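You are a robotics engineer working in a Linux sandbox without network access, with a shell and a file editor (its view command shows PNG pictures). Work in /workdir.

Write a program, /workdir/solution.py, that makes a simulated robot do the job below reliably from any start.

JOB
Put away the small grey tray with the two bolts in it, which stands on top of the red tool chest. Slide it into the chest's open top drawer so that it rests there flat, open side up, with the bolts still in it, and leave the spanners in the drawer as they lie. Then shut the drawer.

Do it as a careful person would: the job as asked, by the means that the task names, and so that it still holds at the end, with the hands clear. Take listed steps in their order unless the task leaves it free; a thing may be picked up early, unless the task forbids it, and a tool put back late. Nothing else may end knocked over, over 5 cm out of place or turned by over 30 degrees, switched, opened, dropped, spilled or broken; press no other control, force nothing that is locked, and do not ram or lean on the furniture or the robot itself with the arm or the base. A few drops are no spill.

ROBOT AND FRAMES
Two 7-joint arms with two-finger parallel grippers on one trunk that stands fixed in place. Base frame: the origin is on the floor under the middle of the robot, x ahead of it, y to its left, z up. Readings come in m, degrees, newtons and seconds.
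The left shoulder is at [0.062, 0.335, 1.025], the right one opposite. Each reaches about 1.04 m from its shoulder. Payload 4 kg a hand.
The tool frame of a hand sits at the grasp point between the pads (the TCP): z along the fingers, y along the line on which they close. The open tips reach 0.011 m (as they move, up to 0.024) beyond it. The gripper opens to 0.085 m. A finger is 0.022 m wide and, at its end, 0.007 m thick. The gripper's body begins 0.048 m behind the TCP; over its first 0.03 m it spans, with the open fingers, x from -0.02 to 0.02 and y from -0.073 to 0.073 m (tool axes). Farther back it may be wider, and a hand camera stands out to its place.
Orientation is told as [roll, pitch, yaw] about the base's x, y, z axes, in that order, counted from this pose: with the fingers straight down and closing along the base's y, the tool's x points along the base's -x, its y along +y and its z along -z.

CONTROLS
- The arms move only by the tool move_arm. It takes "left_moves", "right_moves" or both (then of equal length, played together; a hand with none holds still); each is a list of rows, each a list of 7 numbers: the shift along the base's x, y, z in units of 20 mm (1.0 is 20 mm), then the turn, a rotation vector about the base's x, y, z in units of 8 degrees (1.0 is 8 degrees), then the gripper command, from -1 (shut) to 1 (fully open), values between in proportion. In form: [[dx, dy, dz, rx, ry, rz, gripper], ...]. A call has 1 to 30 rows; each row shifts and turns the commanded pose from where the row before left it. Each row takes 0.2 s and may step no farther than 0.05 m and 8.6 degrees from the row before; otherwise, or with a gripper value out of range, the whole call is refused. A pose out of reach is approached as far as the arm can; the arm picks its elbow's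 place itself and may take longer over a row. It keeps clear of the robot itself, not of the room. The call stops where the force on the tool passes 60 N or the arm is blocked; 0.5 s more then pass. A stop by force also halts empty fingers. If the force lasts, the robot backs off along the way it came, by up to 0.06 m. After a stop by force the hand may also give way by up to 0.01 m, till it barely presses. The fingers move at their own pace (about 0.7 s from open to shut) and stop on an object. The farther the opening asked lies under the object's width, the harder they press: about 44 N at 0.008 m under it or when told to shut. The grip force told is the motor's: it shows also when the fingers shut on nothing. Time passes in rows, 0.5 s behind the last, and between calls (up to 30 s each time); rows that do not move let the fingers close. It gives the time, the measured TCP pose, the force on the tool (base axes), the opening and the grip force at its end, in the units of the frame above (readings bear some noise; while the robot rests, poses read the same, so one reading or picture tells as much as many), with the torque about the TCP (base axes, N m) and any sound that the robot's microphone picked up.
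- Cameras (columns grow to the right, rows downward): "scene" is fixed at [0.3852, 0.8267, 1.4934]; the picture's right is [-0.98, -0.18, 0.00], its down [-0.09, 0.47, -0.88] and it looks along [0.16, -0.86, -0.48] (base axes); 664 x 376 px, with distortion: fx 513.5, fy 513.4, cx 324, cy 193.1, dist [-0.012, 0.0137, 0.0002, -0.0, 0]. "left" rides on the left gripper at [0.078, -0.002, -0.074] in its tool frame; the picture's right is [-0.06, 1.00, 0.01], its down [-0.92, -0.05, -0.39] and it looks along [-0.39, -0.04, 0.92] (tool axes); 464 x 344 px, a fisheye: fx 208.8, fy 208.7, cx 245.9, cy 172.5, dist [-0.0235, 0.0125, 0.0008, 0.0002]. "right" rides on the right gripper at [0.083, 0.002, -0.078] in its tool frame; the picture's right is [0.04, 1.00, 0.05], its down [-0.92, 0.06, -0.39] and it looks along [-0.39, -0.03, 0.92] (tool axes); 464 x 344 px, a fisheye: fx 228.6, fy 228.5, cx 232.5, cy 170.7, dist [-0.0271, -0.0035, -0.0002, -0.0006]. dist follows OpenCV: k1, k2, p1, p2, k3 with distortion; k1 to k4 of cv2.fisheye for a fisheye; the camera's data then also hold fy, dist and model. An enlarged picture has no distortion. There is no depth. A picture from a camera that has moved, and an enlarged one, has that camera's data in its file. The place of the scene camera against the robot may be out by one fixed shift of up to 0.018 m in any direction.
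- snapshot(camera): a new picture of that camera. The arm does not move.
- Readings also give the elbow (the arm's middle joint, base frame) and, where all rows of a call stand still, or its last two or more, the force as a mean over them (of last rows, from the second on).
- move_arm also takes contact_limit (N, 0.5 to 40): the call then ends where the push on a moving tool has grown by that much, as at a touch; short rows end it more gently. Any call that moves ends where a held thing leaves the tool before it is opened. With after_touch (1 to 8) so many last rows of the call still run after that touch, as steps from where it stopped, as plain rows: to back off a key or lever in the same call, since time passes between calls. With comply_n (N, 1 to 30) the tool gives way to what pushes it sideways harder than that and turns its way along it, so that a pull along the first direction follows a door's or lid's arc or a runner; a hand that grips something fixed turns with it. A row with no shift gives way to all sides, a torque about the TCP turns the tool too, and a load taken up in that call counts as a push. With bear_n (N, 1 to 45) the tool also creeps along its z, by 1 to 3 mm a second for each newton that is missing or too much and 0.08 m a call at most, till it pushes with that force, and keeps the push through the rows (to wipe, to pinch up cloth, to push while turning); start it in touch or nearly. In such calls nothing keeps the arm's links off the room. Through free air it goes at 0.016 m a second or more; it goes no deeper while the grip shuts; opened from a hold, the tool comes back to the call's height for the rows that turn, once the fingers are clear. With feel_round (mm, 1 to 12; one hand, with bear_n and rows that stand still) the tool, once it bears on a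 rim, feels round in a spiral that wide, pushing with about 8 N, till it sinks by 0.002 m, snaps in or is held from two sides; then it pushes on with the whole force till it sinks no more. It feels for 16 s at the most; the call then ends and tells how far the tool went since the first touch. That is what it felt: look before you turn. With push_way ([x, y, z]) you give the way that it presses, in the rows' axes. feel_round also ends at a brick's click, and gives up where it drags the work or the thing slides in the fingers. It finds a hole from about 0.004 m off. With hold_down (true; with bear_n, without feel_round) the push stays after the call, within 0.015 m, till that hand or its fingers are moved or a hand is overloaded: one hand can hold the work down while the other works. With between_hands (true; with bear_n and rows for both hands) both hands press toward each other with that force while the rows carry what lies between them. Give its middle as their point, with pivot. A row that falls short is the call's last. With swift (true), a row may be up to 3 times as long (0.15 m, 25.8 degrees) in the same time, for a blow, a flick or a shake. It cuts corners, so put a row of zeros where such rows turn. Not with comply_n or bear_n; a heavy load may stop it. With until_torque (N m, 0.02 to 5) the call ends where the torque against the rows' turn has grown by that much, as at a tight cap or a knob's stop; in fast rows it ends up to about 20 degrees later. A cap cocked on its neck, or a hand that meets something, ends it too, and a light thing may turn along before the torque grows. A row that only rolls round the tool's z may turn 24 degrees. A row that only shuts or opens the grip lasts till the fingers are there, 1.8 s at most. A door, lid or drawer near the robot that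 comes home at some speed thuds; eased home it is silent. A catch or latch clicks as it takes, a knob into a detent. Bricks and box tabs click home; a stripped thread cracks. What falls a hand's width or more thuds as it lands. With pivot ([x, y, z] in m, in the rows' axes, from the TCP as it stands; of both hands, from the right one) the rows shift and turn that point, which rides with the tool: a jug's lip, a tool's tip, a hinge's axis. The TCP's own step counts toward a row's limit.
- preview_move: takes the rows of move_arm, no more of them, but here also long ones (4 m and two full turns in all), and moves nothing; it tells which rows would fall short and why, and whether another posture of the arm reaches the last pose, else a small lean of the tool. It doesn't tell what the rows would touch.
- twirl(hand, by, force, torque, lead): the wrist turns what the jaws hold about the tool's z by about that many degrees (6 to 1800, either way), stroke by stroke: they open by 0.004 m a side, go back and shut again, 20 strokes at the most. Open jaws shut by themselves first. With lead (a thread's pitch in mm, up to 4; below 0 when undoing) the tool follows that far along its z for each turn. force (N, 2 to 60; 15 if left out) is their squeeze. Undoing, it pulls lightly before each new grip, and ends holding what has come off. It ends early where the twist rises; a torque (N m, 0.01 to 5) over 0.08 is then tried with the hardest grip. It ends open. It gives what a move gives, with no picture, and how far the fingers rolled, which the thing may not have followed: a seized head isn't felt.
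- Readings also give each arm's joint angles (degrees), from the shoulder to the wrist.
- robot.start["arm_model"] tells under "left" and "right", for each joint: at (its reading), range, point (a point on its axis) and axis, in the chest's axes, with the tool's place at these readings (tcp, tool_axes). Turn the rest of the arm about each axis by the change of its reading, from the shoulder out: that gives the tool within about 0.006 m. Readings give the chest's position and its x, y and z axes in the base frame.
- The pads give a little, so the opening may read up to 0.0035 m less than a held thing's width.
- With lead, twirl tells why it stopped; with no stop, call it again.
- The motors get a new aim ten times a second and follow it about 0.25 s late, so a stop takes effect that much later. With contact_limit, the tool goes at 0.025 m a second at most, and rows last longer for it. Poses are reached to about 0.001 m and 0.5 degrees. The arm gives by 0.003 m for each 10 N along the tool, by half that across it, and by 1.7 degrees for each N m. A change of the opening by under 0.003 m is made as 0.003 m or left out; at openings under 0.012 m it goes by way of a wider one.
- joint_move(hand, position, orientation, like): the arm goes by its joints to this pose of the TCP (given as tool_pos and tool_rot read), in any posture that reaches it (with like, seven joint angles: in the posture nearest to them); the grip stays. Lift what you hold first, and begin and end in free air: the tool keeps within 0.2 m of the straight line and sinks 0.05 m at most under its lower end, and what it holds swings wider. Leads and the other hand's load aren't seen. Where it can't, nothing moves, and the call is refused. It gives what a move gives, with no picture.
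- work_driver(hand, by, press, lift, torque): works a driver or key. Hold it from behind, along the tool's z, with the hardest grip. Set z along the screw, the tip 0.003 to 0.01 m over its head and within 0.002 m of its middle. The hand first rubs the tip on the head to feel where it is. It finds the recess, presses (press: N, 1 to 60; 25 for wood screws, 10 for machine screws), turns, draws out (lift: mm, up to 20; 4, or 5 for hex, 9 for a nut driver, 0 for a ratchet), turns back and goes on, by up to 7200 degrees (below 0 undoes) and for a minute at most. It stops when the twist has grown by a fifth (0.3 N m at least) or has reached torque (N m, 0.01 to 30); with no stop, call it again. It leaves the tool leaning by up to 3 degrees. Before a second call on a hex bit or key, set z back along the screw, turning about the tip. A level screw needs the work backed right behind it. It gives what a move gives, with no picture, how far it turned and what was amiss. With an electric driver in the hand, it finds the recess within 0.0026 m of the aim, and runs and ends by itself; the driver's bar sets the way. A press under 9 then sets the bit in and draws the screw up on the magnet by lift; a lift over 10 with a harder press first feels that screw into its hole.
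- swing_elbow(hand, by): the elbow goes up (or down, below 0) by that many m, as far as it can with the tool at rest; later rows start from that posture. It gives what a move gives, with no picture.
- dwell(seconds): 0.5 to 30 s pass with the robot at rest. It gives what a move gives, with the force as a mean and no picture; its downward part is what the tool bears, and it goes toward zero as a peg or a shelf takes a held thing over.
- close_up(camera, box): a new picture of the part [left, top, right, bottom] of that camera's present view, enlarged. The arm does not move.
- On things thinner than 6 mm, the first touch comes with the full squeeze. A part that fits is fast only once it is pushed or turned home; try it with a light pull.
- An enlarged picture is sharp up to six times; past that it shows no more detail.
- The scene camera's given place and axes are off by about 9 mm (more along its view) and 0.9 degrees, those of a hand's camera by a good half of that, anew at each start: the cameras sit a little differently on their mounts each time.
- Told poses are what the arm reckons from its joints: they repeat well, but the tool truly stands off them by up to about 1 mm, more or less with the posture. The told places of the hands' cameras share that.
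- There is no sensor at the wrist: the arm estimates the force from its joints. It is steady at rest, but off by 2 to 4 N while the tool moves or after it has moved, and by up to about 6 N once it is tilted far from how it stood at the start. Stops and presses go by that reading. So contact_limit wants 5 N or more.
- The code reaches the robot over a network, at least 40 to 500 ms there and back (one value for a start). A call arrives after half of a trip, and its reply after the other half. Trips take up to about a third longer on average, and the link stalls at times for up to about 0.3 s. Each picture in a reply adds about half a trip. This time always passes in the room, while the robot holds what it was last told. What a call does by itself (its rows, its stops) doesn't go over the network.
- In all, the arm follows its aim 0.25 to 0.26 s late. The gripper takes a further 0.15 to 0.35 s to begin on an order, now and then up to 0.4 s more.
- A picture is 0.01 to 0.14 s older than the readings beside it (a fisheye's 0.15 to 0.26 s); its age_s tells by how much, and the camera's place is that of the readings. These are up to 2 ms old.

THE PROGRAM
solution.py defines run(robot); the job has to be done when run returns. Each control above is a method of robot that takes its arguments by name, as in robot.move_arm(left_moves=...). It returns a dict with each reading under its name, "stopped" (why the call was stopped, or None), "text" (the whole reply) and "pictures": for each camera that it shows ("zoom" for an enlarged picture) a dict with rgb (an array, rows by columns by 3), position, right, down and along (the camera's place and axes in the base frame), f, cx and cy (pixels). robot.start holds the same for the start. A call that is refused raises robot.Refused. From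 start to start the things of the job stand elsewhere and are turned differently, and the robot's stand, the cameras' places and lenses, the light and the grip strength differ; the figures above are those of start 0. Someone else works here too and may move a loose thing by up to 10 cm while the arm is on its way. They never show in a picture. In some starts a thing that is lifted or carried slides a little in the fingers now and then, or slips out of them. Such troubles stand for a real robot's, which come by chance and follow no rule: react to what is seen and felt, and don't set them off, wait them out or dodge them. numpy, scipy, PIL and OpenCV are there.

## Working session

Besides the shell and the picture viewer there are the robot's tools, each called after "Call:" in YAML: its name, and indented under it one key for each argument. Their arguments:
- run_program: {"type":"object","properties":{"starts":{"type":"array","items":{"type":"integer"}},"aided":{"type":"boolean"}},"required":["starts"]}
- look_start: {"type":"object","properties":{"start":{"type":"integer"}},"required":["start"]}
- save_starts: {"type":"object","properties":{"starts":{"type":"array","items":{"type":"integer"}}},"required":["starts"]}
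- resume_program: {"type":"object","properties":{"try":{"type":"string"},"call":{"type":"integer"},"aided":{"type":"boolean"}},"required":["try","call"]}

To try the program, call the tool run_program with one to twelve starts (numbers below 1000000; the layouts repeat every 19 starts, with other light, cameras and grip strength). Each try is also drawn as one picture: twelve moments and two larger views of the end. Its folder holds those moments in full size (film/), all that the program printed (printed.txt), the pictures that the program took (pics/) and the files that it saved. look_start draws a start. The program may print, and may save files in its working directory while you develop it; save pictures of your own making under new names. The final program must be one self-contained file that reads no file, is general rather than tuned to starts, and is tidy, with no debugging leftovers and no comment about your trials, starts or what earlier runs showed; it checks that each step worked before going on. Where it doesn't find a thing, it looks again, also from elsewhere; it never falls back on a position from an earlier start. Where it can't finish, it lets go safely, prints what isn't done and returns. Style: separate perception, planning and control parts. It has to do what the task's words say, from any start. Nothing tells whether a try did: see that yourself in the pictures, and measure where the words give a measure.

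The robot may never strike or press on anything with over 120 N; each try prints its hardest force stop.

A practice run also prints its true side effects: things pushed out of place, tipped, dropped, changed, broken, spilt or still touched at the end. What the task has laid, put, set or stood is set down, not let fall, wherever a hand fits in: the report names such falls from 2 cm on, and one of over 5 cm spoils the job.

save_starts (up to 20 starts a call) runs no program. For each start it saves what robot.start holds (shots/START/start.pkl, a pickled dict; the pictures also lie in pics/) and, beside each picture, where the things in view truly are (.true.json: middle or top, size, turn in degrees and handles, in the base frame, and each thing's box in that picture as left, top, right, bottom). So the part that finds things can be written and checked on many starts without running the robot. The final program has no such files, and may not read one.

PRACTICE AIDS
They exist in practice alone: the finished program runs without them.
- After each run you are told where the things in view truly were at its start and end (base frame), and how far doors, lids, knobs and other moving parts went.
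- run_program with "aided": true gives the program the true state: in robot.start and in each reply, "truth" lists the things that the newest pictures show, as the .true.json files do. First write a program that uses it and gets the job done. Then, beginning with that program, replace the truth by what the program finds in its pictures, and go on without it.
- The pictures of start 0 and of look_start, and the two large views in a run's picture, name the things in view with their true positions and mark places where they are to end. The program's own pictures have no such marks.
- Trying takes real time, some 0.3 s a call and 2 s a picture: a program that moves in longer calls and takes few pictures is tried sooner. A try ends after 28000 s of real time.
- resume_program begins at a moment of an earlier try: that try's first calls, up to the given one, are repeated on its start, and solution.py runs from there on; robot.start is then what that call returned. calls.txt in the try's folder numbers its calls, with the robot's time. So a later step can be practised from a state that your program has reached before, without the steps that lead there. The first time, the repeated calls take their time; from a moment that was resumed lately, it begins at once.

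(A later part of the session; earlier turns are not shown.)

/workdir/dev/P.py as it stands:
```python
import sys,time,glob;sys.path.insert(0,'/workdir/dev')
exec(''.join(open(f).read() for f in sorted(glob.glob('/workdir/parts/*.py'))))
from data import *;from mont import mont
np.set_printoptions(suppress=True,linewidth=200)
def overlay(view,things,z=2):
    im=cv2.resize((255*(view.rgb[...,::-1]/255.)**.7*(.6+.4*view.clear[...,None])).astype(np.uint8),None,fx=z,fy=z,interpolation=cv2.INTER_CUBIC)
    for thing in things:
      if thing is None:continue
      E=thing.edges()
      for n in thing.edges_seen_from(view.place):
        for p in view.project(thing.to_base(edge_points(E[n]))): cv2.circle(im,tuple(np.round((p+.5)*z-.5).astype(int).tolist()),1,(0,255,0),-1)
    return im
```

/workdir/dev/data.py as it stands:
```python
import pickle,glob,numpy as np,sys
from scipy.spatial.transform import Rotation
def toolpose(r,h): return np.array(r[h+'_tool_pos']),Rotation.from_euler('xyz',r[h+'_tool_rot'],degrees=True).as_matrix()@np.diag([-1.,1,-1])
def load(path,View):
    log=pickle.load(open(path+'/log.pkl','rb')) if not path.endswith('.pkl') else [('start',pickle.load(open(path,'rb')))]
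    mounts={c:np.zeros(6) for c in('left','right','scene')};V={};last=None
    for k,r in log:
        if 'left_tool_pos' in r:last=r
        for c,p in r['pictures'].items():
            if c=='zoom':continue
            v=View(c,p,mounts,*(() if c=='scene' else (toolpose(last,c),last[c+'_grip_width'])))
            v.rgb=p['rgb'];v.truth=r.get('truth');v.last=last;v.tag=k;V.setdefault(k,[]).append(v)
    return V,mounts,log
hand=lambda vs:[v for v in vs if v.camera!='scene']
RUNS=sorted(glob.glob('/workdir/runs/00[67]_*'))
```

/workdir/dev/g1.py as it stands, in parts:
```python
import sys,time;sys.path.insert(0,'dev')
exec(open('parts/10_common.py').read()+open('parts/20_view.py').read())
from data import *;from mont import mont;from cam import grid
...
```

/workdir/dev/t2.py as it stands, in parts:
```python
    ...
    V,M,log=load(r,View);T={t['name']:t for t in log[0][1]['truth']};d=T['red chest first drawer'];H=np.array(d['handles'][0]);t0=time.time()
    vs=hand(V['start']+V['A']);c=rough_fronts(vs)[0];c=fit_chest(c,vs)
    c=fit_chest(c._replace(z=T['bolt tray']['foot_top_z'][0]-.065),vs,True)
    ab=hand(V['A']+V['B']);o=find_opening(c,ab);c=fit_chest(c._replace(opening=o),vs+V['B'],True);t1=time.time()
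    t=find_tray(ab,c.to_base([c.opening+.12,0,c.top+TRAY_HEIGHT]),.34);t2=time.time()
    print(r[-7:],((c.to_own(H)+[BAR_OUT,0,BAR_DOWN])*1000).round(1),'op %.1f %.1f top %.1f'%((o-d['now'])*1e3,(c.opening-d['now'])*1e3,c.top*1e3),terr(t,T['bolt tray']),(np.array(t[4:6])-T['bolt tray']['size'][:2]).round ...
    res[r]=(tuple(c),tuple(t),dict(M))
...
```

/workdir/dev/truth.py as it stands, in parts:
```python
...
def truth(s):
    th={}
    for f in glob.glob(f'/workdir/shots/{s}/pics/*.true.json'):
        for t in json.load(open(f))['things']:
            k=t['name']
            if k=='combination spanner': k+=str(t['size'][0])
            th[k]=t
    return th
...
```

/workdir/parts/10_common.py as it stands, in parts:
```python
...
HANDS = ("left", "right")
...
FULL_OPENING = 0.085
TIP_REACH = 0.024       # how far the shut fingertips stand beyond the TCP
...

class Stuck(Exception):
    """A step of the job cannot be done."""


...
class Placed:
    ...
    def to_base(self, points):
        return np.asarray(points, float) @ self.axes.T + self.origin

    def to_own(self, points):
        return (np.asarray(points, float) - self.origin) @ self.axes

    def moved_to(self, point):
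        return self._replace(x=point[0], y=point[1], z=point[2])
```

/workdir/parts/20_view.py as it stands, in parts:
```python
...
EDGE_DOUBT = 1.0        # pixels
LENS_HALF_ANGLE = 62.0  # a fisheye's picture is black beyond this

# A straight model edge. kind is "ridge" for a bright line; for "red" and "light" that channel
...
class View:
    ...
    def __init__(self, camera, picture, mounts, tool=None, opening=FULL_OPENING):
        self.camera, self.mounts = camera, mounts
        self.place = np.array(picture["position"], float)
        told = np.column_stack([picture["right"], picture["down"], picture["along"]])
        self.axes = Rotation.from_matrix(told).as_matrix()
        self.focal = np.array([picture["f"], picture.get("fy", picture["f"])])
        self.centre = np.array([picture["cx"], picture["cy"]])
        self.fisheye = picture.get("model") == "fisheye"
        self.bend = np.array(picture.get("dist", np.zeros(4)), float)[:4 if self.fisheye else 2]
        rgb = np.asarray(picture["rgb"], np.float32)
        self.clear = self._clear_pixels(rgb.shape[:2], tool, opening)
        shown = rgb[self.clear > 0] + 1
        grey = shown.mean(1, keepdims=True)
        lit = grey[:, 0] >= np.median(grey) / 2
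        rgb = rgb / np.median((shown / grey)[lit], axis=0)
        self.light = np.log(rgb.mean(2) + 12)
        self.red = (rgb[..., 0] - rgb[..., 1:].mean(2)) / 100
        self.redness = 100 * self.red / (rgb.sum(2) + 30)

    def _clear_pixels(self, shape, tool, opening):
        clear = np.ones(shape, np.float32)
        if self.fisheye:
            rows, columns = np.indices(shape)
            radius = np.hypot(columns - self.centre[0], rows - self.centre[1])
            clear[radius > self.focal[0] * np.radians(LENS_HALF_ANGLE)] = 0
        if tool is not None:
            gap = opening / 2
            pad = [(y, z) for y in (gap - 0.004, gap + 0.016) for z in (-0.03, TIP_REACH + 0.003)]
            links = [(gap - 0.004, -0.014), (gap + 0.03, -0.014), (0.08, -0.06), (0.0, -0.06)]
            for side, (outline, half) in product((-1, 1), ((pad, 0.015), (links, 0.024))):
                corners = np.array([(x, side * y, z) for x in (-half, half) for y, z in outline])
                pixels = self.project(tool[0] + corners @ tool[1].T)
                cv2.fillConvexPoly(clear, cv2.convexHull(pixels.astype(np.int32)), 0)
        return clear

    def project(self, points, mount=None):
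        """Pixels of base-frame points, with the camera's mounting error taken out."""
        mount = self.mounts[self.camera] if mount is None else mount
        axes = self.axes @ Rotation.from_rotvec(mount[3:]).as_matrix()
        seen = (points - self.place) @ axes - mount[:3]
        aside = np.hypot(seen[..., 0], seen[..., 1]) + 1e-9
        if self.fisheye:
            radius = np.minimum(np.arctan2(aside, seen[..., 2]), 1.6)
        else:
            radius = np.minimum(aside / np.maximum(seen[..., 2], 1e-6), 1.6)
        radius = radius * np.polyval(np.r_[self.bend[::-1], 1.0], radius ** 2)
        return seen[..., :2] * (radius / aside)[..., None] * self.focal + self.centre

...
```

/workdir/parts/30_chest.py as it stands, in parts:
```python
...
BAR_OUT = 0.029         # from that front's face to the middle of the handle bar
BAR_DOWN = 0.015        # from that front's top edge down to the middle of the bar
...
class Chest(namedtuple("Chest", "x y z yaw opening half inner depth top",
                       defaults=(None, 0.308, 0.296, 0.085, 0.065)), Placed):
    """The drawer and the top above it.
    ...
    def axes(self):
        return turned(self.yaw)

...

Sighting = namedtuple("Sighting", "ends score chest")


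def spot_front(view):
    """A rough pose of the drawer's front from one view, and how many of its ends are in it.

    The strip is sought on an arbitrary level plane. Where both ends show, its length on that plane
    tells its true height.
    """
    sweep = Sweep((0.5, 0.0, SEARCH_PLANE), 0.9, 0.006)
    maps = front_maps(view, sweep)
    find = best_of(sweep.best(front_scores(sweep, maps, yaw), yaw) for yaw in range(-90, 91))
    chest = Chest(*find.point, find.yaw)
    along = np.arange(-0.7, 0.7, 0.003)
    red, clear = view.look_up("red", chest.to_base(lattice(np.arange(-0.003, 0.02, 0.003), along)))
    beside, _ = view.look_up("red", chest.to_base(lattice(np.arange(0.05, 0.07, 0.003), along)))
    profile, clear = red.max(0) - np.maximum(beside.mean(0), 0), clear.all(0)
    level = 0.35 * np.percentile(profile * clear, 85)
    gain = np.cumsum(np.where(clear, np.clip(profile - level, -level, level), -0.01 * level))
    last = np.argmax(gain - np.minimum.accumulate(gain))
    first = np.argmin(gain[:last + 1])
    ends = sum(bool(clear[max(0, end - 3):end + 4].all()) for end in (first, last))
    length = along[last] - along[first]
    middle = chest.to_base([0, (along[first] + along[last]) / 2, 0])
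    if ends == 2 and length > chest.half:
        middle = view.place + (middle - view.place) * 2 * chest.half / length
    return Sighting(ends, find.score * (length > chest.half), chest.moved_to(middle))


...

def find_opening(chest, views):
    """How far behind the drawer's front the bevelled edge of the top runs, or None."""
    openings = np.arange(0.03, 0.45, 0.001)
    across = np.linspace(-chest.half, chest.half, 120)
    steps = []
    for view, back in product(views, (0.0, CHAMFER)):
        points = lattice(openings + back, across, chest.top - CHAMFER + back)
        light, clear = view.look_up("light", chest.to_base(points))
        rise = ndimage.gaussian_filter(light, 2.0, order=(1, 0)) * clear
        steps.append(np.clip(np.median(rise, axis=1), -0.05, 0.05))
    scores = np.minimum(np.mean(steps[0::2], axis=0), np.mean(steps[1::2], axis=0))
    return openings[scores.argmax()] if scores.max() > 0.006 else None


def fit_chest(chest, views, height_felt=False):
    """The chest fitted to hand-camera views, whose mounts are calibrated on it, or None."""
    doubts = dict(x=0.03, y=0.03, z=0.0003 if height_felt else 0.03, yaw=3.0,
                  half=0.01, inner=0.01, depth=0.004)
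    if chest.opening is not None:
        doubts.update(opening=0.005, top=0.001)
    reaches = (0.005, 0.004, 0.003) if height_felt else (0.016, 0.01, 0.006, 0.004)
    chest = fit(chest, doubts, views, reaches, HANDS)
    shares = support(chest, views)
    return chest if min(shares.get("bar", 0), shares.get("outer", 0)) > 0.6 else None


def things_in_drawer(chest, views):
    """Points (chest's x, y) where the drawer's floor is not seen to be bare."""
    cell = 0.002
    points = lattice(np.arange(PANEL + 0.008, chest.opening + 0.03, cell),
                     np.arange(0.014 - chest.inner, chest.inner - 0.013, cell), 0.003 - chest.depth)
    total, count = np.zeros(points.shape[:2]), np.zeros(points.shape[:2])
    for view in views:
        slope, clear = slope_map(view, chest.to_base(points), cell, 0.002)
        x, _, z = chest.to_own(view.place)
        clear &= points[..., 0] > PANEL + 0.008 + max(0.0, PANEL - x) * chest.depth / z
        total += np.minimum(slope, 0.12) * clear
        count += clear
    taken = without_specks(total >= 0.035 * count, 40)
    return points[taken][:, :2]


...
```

View /workdir/dev/b.png

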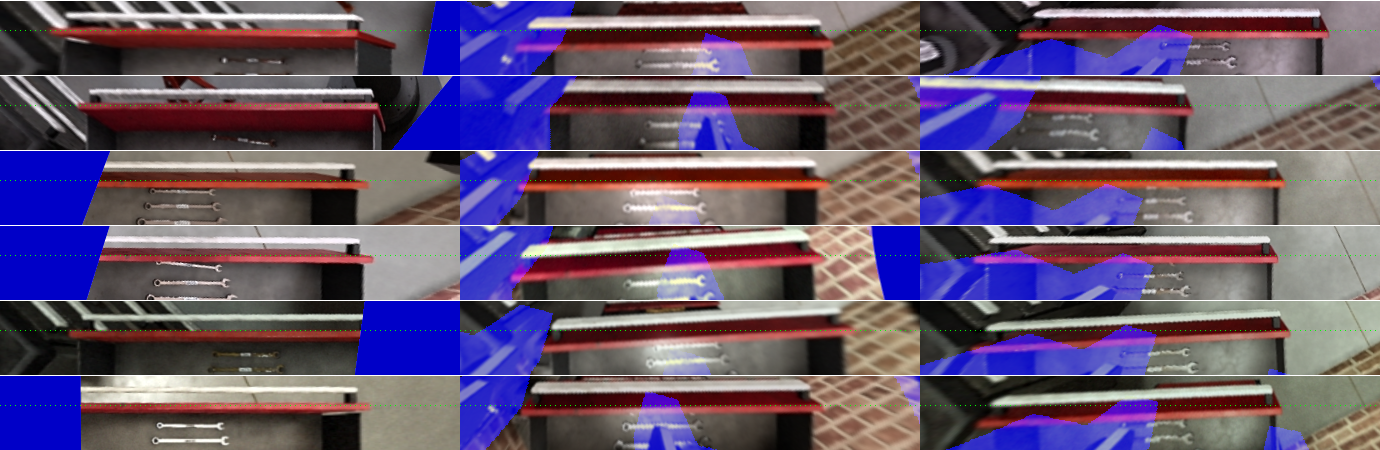

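```bash
cd /workdir; python3 - <<'E'
s=open('parts/20_view.py').read()
a=s.index("    def _clear_pixels");b=s.index("    def project")
s=s[:a]+'''    def hide(self, corners):
        """Leave out the pixels that the convex body with these corners covers."""
        cv2.fillConvexPoly(self.clear, cv2.convexHull(self.project(corners).astype(np.int32)), 0)

    def _hide_fingers(self, tool, opening):
        gap, tip = opening / 2, TIP_REACH + 0.002 - 0.013 * (opening / FULL_OPENING) ** 2
        pad = [(y, z) for y in (gap - 0.004, gap + 0.013) for z in (tip - 0.05, tip)]
        links = [(gap - 0.004, tip - 0.038), (gap + 0.03, tip - 0.042), (0.075, -0.07), (0, -0.07)]
        for side, (outline, half) in product((-1, 1), ((pad, 0.014), (links, 0.022))):
            corners = np.array([(x, side * y, z) for x in (-half, half) for y, z in outline])
            self.hide(tool.position + corners @ tool.axes.T)

'''+s[b:]
s=s.replace('''        self.clear = self._clear_pixels(rgb.shape[:2], tool, opening)
''','''        height, width = rgb.shape[:2]
        self.clear = np.full((height, width), not self.fisheye, np.float32)
        cv2.circle(self.clear, (width // 2, height // 2), width // 2 - 3, 1, cv2.FILLED)
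        if tool is not None:
            self._hide_fingers(tool, opening)
''').replace("LENS_HALF_ANGLE = 62.0  # a fisheye's picture is black beyond this\n","")
open('parts/20_view.py','w').write(s)
s=open('parts/10_common.py').read()
s=s.replace('''

class Stuck''','''
Pose = namedtuple("Pose", "position axes")


class Stuck''')
open('parts/10_common.py','w').write(s)
s=open('parts/30_chest.py').read()
a=s.index("    ends = sum(bool(");b=s.index("def find_opening")
s=s[:a]+'''    first_shown, last_shown = (clear[max(0, end - 3):end + 4].all() for end in (first, last))
    first, last = along[first], along[last]
    if find.score < 0.25 or last - first < chest.half:
        return None
    if first_shown != last_shown:
        end = first + chest.half if first_shown else last - chest.half
        return chest.moved_to(chest.to_base([0, end, 0]))
    scale = 2 * chest.half / (last - first) if first_shown else 1.0
    middle = chest.to_base([0, (first + last) / 2, 0])
    return chest.moved_to(view.place + (middle - view.place) * scale)


def rough_chest(views):
    """Where most views put the drawer's front, or None."""
    sightings = [chest[:4] for chest in map(spot_front, views) if chest]
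    return Chest(*np.median(sightings, axis=0)) if sightings else None


'''+s[b:]
s=s.replace('''Sighting = namedtuple("Sighting", "ends score chest")


''','').replace("from one view, and how many of its ends are in it.","from one view, or None.")
s=s.replace('''    return chest if min(shares.get("bar", 0), shares.get("outer", 0)) > 0.6 else None
''','''    needed = ["bar", "outer", *product(("end", "wall"), (-1, 1))]
    return chest if all(shares.get(name, 0) > 0.45 for name in needed) else None


def find_chest(fresh_views, views):
    """The chest as one of the fresh views suggests it and all views bear it out, or None."""
    for seed in filter(None, map(spot_front, fresh_views)):
        views[0].mounts.update({hand: np.zeros(6) for hand in HANDS})
        chest = fit_chest(seed, views)
        if chest:
            return chest
    return None
''')
s=s.replace("total >= 0.035 * count","total > 0.035 * count").replace("where the drawer's floor is not seen to be bare.","on the outlines of what lies on the drawer's floor.")
open('parts/30_chest.py','w').write(s)
s=open('dev/data.py').read()
s=s.replace("def toolpose(r,h): return np.array(r[h+'_tool_pos']),","import collections;Pose_=collections.namedtuple('Pose','position axes')\ndef toolpose(r,h): return Pose_(np.array(r[h+'_tool_pos']),").replace("@np.diag([-1.,1,-1])","@np.diag([-1.,1,-1]))")
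open('dev/data.py','w').write(s)
E
sed -i "s/c=rough_fronts(vs)\[0\];c=fit_chest(c,vs)/c=find_chest(hand(V['A']+V['start']),vs)/; s/    print(r\[-7:\],/    if t is None: print(r,'no tray');continue\n    print(r[-7:],/; s/t=find_tray(ab,/t=find_tray(V['B'],/" dev/t2.py
cat > dev/t1.py <<'E'
from P import *
from truth import truth
out=[]
for s in sorted(int(p.split('/')[-1]) for p in glob.glob('/workdir/shots/*')):
    V,M,log=load(f'/workdir/shots/{s}/start.pkl',View);T=truth(s);H=np.array(T['red chest first drawer']['handles'][0]);yaw=T['red chest first drawer inside']['yaw']+90
    err=lambda c:np.r_[(c.to_own(H)+[BAR_OUT,0,BAR_DOWN])*1000,c.yaw-yaw] if c else np.full(4,999)
    e=err(rough_chest(V['start']));out.append(e)
    if abs(e).max()>25:print(s,e.round(),[err(x).round().tolist() for x in map(spot_front,V['start'])])
print(np.std(out,0),np.abs(out).max(0))
E
python3 dev/t1.py | tail -14; python3 dev/t2.py; python3 - <<'E'
import pickle,glob,numpy as np
print([r['right_grip_width'] for k,r in pickle.load(open('/workdir/runs/003_start0/log.pkl','rb')) if 'right_grip_width' in r][-1])
J=np.array([np.abs([r[h+'_joint angles'] for k,r in pickle.load(open(f,'rb'))[3:] if 'right_grip_width' in r for h in('left','right')]).max(0) for f in glob.glob('/workdir/runs/007*/log.pkl')]);print(J.max(0))
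E
```

```text
77 [  5. -65.   1.  -1.] [[-24.0, -9.0, 1.0, -1.0], [16.0, -61.0, 1.0, -3.0], [0.0, -85.0, 1.0, -1.0]]
[ 5.30762915 11.41268107  5.84193227  0.56621333] [24.24403227 65.09885802 13.82825719  2.        ]
_start0 [ 0.5 -0.6  0. ] op 1.0 -0.1 top 65.0 [1.1, -0.7, -3.1, 0.1, 0.0] [-0.0024 -0.0029] 0.97 1.7s 0.7s
start14 [1.1 0.1 0.1] op 1.2 1.0 top 64.5 [1.1, -2.4, -2.7, -0.5, 0.0] [-0.0018 -0.002 ] 1.00 1.6s 0.5s
/workdir/runs/007_start20 no tray
start21 [0.9 0.7 0. ] op -1.0 1.5 top 64.3 [0.3, -1.9, -1.6, -0.5, 0.0] [-0.0022 -0.0027] 1.00 1.8s 0.6s
start22 [ 0.7  0.1 -0.1] op -0.8 1.8 top 64.6 [-0.5, 0.6, 0.6, 0.0, 0.0] [-0.0028 -0.003 ] 0.94 1.7s 0.6s
start23 [-0.3  0.6  0. ] op -3.0 0.7 top 64.4 [1.7, -0.2, -2.6, -0.4, 0.0] [-0.0014 -0.0017] 0.99 1.8s 0.5s
start24 [-0.5 -1.7  0.9] op -1.7 1.7 top 64.7 [0.3, -1.6, -0.7, -0.1, 0.0] [-0.0029 -0.003 ] 0.93 1.7s 0.6s
start25 [-0.3  0.3 -0. ] op 0.2 2.0 top 65.0 [4.1, 0.2, -3.7, 0.5, 0.0] [-0.001  -0.0008] 0.91 1.6s 0.5s
start26 [-0.5  0.7  1. ] op -1.8 0.7 top 64.8 [1.1, -1.0, -2.9, 0.7, 0.0] [-0.0025 -0.0021] 0.95 1.7s 0.6s
start27 [ 1.1 -1.6 -0. ] op -1.3 0.7 top 64.5 [0.3, 2.2, -2.2, -0.6, 0.0] [-0.0022 -0.003 ] 0.96 1.7s 0.5s
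start28 [-0.9  0.9  0. ] op 0.0 0.6 top 64.2 [3.0, 0.7, -2.6, 0.6, 0.0] [-0.0017 -0.0023] 1.00 1.7s 0.6s
start29 [0.8 0.5 1. ] op -3.1 1.8 top 64.2 [-0.4, -0.3, -3.1, -0.4, 0.0] [-0.0031 -0.0028] 0.97 1.7s 0.5s
0.0
[115.9  83.8  86.4 145.   87.1  97.8 131.6]Traceback (most recent call last):
  File "/workdir/dev/t2.py", line 11, in <module>
    ab=hand(V['A']+V['B']);o=find_opening(c,ab);c=fit_chest(c._replace(opening=o),vs+V['B'],True);t1=time.time()
                             ~~~~~~~~~~~~^^^^^^
  File "<string>", line 407, in find_opening
AttributeError: 'NoneType' object has no attribute 'half'
```

View /workdir/dev/a.png

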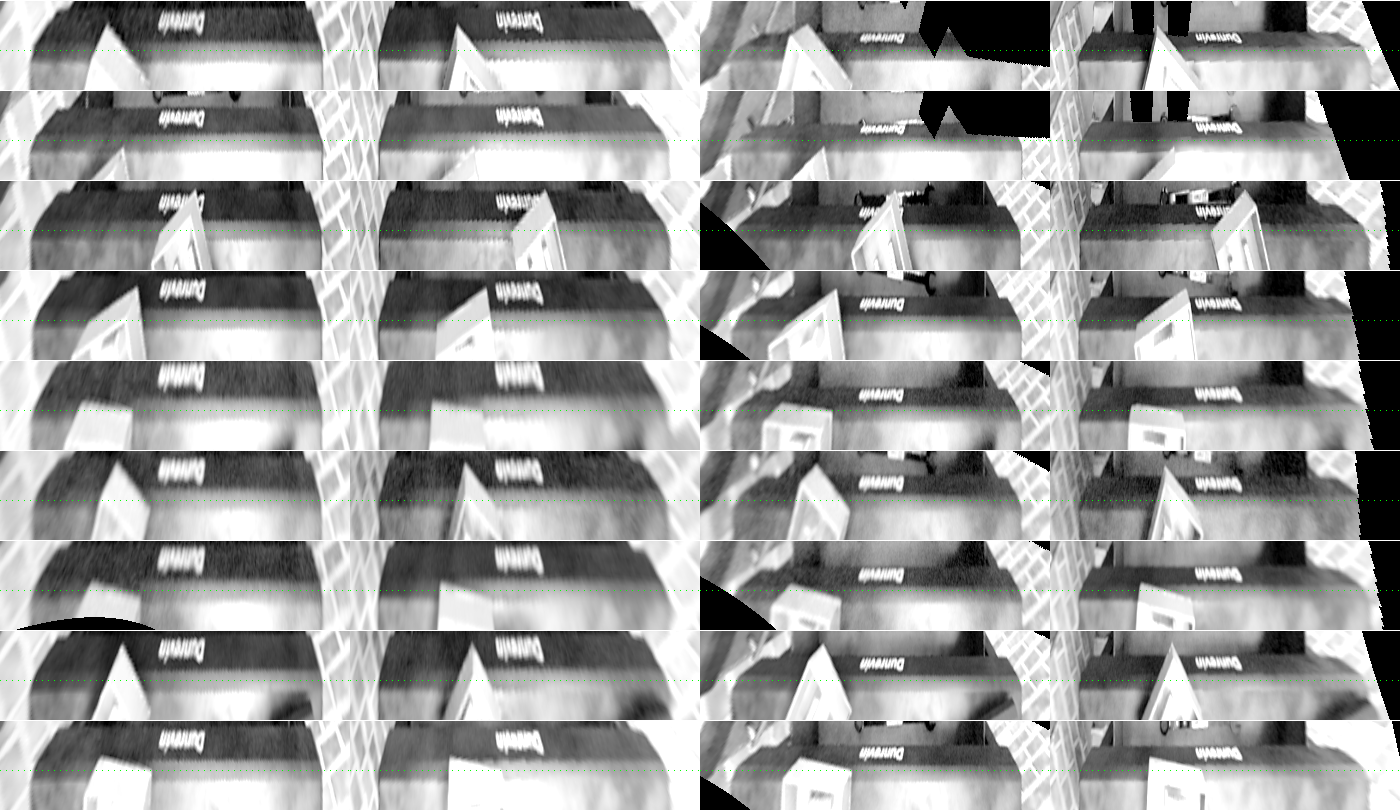

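```bash
cd /workdir && ls . parts dev runs && cat parts/10_common.py parts/20_view.py
```

```text
.:
dev
parts
pics
runs
shots
solution.py
start0

dev:
P.py
a.png
b.png
cam.py
data.py
g1.pkl
g1.py
g2.py
g3.py
h.png
lib0.py
m1.py
m2.py
mont.py
proto.py
sc0.png
sc1.png
sc2.png
sc3.png
show.py
t1.py
t2.py
t3.py
truth.py

parts:
10_common.py
20_view.py
30_chest.py
40_tray.py

runs:
002_start1
003_start0
006_start0
006_start14
007_start20
007_start21
007_start22
007_start23
007_start24
007_start25
007_start26
007_start27
007_start28
007_start29
007_start30
007_start31
"""Put the bolt tray away in the tool chest's top drawer, then shut the drawer.

The tray is wider than the gripper opens, so a leaning hand pinches one of its walls, slides it
over the front edge of the chest's top and lowers it onto bare drawer floor beside the spanners.
The drawer is then eased home by its handle.

Parts: shared geometry, perception, planning, control, and the job that ties them together.
Lengths are in m, angles in degrees and forces in N unless a name says otherwise.
"""
from collections import namedtuple
from itertools import product

import cv2
import numpy as np
from scipy import ndimage
from scipy.optimize import least_squares
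from scipy.spatial.transform import Rotation

# ==================================================================================================
# Shared geometry
# ==================================================================================================

HANDS = ("left", "right")
SIDE = {"left": 1, "right": -1}
UP = np.array([0.0, 0.0, 1.0])
FINGERS_DOWN = np.diag([-1.0, 1.0, -1.0])
FULL_OPENING = 0.085
TIP_REACH = 0.024       # how far the shut fingertips stand beyond the TCP
FINGER_HALF = 0.011     # half a finger's width

Pose = namedtuple("Pose", "position axes")


class Stuck(Exception):
    """A step of the job cannot be done."""


def way(heading):
    """The level unit vector of a heading."""
    return np.array([np.cos(np.radians(heading)), np.sin(np.radians(heading)), 0.0])


def heading_of(vector):
    return np.degrees(np.arctan2(vector[1], vector[0]))


def wrap(angle, period=360.0):
    return (angle + period / 2) % period - period / 2


def turned(heading):
    """Axes turned about the vertical."""
    return np.column_stack([way(heading), way(heading + 90), UP])


def leaning(heading, lean):
    """Tool axes with the fingers swung from straight down toward a heading, camera on top."""
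    sin, cos = np.sin(np.radians(lean)), np.cos(np.radians(lean))
    ahead = way(heading)
    return np.column_stack([ahead * cos + UP * sin, way(heading - 90), ahead * sin - UP * cos])


class Placed:
    """Frame changes for a record that has x, y, z and axes."""

    @property
    def origin(self):
        return np.array([self.x, self.y, self.z])

    def to_base(self, points):
        return np.asarray(points, float) @ self.axes.T + self.origin

    def to_own(self, points):
        return (np.asarray(points, float) - self.origin) @ self.axes

    def moved_to(self, point):
        return self._replace(x=point[0], y=point[1], z=point[2])


# ==================================================================================================
# Perception: cameras and edge fitting
# ==================================================================================================

MOUNT_DOUBT = np.array([0.003, 0.003, 0.004, 0.006, 0.006, 0.006])  # m and rad, camera axes
EDGE_DOUBT = 1.0        # pixels

# A straight model edge. kind is "ridge" for a bright line; for "red" and "light" that channel
# rises toward `into`. width is the line's breadth, or the least blur under which a step is sought.
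Edge = namedtuple("Edge", "start end kind into count width", defaults=(None, 12, 0.0))


class View:
    """One picture, its camera's model and the pixels that show the room."""

    def __init__(self, camera, picture, mounts, tool=None, opening=FULL_OPENING):
        self.camera, self.mounts = camera, mounts
        self.place = np.array(picture["position"], float)
        told = np.column_stack([picture["right"], picture["down"], picture["along"]])
        self.axes = Rotation.from_matrix(told).as_matrix()
        self.focal = np.array([picture["f"], picture.get("fy", picture["f"])])
        self.centre = np.array([picture["cx"], picture["cy"]])
        self.fisheye = picture.get("model") == "fisheye"
        self.bend = np.array(picture.get("dist", np.zeros(4)), float)[:4 if self.fisheye else 2]
        rgb = np.asarray(picture["rgb"], np.float32)
        height, width = rgb.shape[:2]
        self.clear = np.full((height, width), not self.fisheye, np.float32)
        cv2.circle(self.clear, (width // 2, height // 2), width // 2 - 3, 1, cv2.FILLED)
        if tool is not None:
            self._hide_fingers(tool, opening)
        shown = rgb[self.clear > 0] + 1
        grey = shown.mean(1, keepdims=True)
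        lit = grey[:, 0] >= np.median(grey) / 2
        rgb = rgb / np.median((shown / grey)[lit], axis=0)
        self.light = np.log(rgb.mean(2) + 12)
        self.red = (rgb[..., 0] - rgb[..., 1:].mean(2)) / 100
        self.redness = 100 * self.red / (rgb.sum(2) + 30)

    def hide(self, corners):
        """Leave out the pixels that the convex body with these corners covers."""
        cv2.fillConvexPoly(self.clear, cv2.convexHull(self.project(corners).astype(np.int32)), 0)

    def _hide_fingers(self, tool, opening):
        gap, tip = opening / 2, TIP_REACH + 0.002 - 0.013 * (opening / FULL_OPENING) ** 2
        pad = [(y, z) for y in (gap - 0.004, gap + 0.013) for z in (tip - 0.05, tip)]
        links = [(gap - 0.004, tip - 0.038), (gap + 0.03, tip - 0.042), (0.075, -0.07), (0, -0.07)]
        for side, (outline, half) in product((-1, 1), ((pad, 0.014), (links, 0.022))):
            corners = np.array([(x, side * y, z) for x in (-half, half) for y, z in outline])
            self.hide(tool.position + corners @ tool.axes.T)

    def project(self, points, mount=None):
        """Pixels of base-frame points, with the camera's mounting error taken out."""
        mount = self.mounts[self.camera] if mount is None else mount
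        axes = self.axes @ Rotation.from_rotvec(mount[3:]).as_matrix()
        seen = (points - self.place) @ axes - mount[:3]
        aside = np.hypot(seen[..., 0], seen[..., 1]) + 1e-9
        if self.fisheye:
            radius = np.minimum(np.arctan2(aside, seen[..., 2]), 1.6)
        else:
            radius = np.minimum(aside / np.maximum(seen[..., 2], 1e-6), 1.6)
        radius = radius * np.polyval(np.r_[self.bend[::-1], 1.0], radius ** 2)
        return seen[..., :2] * (radius / aside)[..., None] * self.focal + self.centre

    def sample(self, channel, pixels):
        """A channel's values at a 2-D array of pixels, and whether each shows the room."""
        pixels = np.ascontiguousarray(pixels, np.float32)
        values = cv2.remap(getattr(self, channel), pixels, None, cv2.INTER_LINEAR,
                           borderMode=cv2.BORDER_REPLICATE)
        return values, cv2.remap(self.clear, pixels, None, cv2.INTER_LINEAR) > 0.99

    def look_up(self, channel, points):
        return self.sample(channel, self.project(points))


def lattice(first, second, height=0.0):
    """Points of a level grid, indexed [first, second]."""
    return np.stack(np.broadcast_arrays(first[:, None], second[None, :], height), axis=-1)


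def edge_points(edge):
    share = (np.arange(edge.count)[:, None] + 0.5) / edge.count
    return np.asarray(edge.start) * (1 - share) + np.asarray(edge.end) * share


Match = namedtuple("Match", "view name found pixels normals shown")


def match_edge(view, thing, name, edge, reach):
    """Seek a model edge in a picture, up to `reach` (m) to either side of where it should be."""
    own = edge_points(edge)
    points = thing.to_base(own)
    pixels = view.project(points)
    along = view.project(thing.to_base(own + 0.01 * np.subtract(edge.end, edge.start))) - pixels
    normals = along[:, ::-1] * [1, -1] / (np.linalg.norm(along, axis=1, keepdims=True) + 1e-9)
    if edge.kind != "ridge":
        inward = view.project(thing.to_base(own + 0.002 * np.asarray(edge.into))) - pixels
        normals *= np.sign((inward * normals).sum(1, keepdims=True))
    scale = view.focal[0] / np.median(np.linalg.norm(points - view.place, axis=1))
    step, blur, span = 0.25, max(0.9, 0.42 * edge.width * scale), max(2.0, reach * scale)
    offsets = np.arange(-span - 2 * blur, span + 2 * blur, step)
    profile, clear = view.sample("red" if edge.kind == "red" else "light",
                                 pixels[:, None] + offsets[:, None] * normals[:, None])
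    profile = profile - profile.mean(1, keepdims=True)
    order = 2 if edge.kind == "ridge" else 1
    response = ndimage.gaussian_filter1d(profile, blur / step, axis=1, order=order, mode="nearest")
    response *= -(-blur / step) ** order
    peaks = (response == ndimage.maximum_filter1d(response, 3, axis=1)) & (abs(offsets) <= span)
    strength = np.where(peaks, response * (1 - 0.4 * (offsets / span) ** 2), 0.0)
    shown = clear.all(1)
    found = shown & (strength.max(1) > 0.035)
    pixels = pixels + offsets[strength.argmax(1), None] * normals
    return Match(view, name, found, pixels[found], normals[found], shown)


def match_edges(thing, views, reach):
    edges = thing.edges()
    return [match_edge(view, thing, name, edges[name], reach)
            for view in views for name in thing.edges_seen_from(view.place)]


def misses(thing, matches, mounts):
    """For each match, the pixel distances between the model's edge and the picture's."""
    points = {name: edge_points(edge) for name, edge in thing.edges().items()}
    axes, origin = thing.axes, thing.origin
    return [((m.view.project(points[m.name][m.found] @ axes.T + origin, mounts.get(m.view.camera))
              - m.pixels) * m.normals).sum(1) for m in matches]


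def fit(thing, doubts, views, reaches, calibrate=()):
    """Adjust the fields of a model that `doubts` names till its edges lie on the pictures' edges.

    doubts holds each field's prior spread. The mounts of the cameras in `calibrate` are refined
    along with them.
    """
    names, spread = list(doubts), np.array(list(doubts.values()))
    prior = np.array([getattr(thing, name) for name in names])
    known = views[0].mounts
    state = np.concatenate([np.zeros(len(names))] + [known[c] / MOUNT_DOUBT for c in calibrate])

    def unpack(state):
        fields = dict(zip(names, prior + state[:len(names)] * spread))
        mounts = state[len(names):].reshape(-1, 6) * MOUNT_DOUBT
        return thing._replace(**fields), dict(zip(calibrate, mounts))

    def residuals(state, matches, tolerance):
        model, mounts = unpack(state)
        miss = np.concatenate(misses(model, matches, mounts)) / tolerance
        softened = np.sign(miss) * np.sqrt(np.log1p(miss ** 2)) * tolerance / EDGE_DOUBT
        return np.concatenate([softened, state])

    for reach in reaches:
        matches = match_edges(unpack(state)[0], views, reach)
        state = least_squares(residuals, state, args=(matches, max(0.6, 200 * reach)),
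                              method="lm", ftol=1e-4).x
        known.update(unpack(state)[1])
    return unpack(state)[0]


def support(thing, views, tolerance=1.5):
    """For each model edge, the share of its points in view that lie on an edge of the pictures."""
    matches = match_edges(thing, views, 0.004)
    hits, shown = {}, {}
    for match, miss in zip(matches, misses(thing, matches, {})):
        hits[match.name] = hits.get(match.name, 0) + np.sum(abs(miss) < tolerance)
        shown[match.name] = shown.get(match.name, 0) + match.shown.sum()
    return {name: hits[name] / shown[name] for name in hits if shown[name] >= 3}
```

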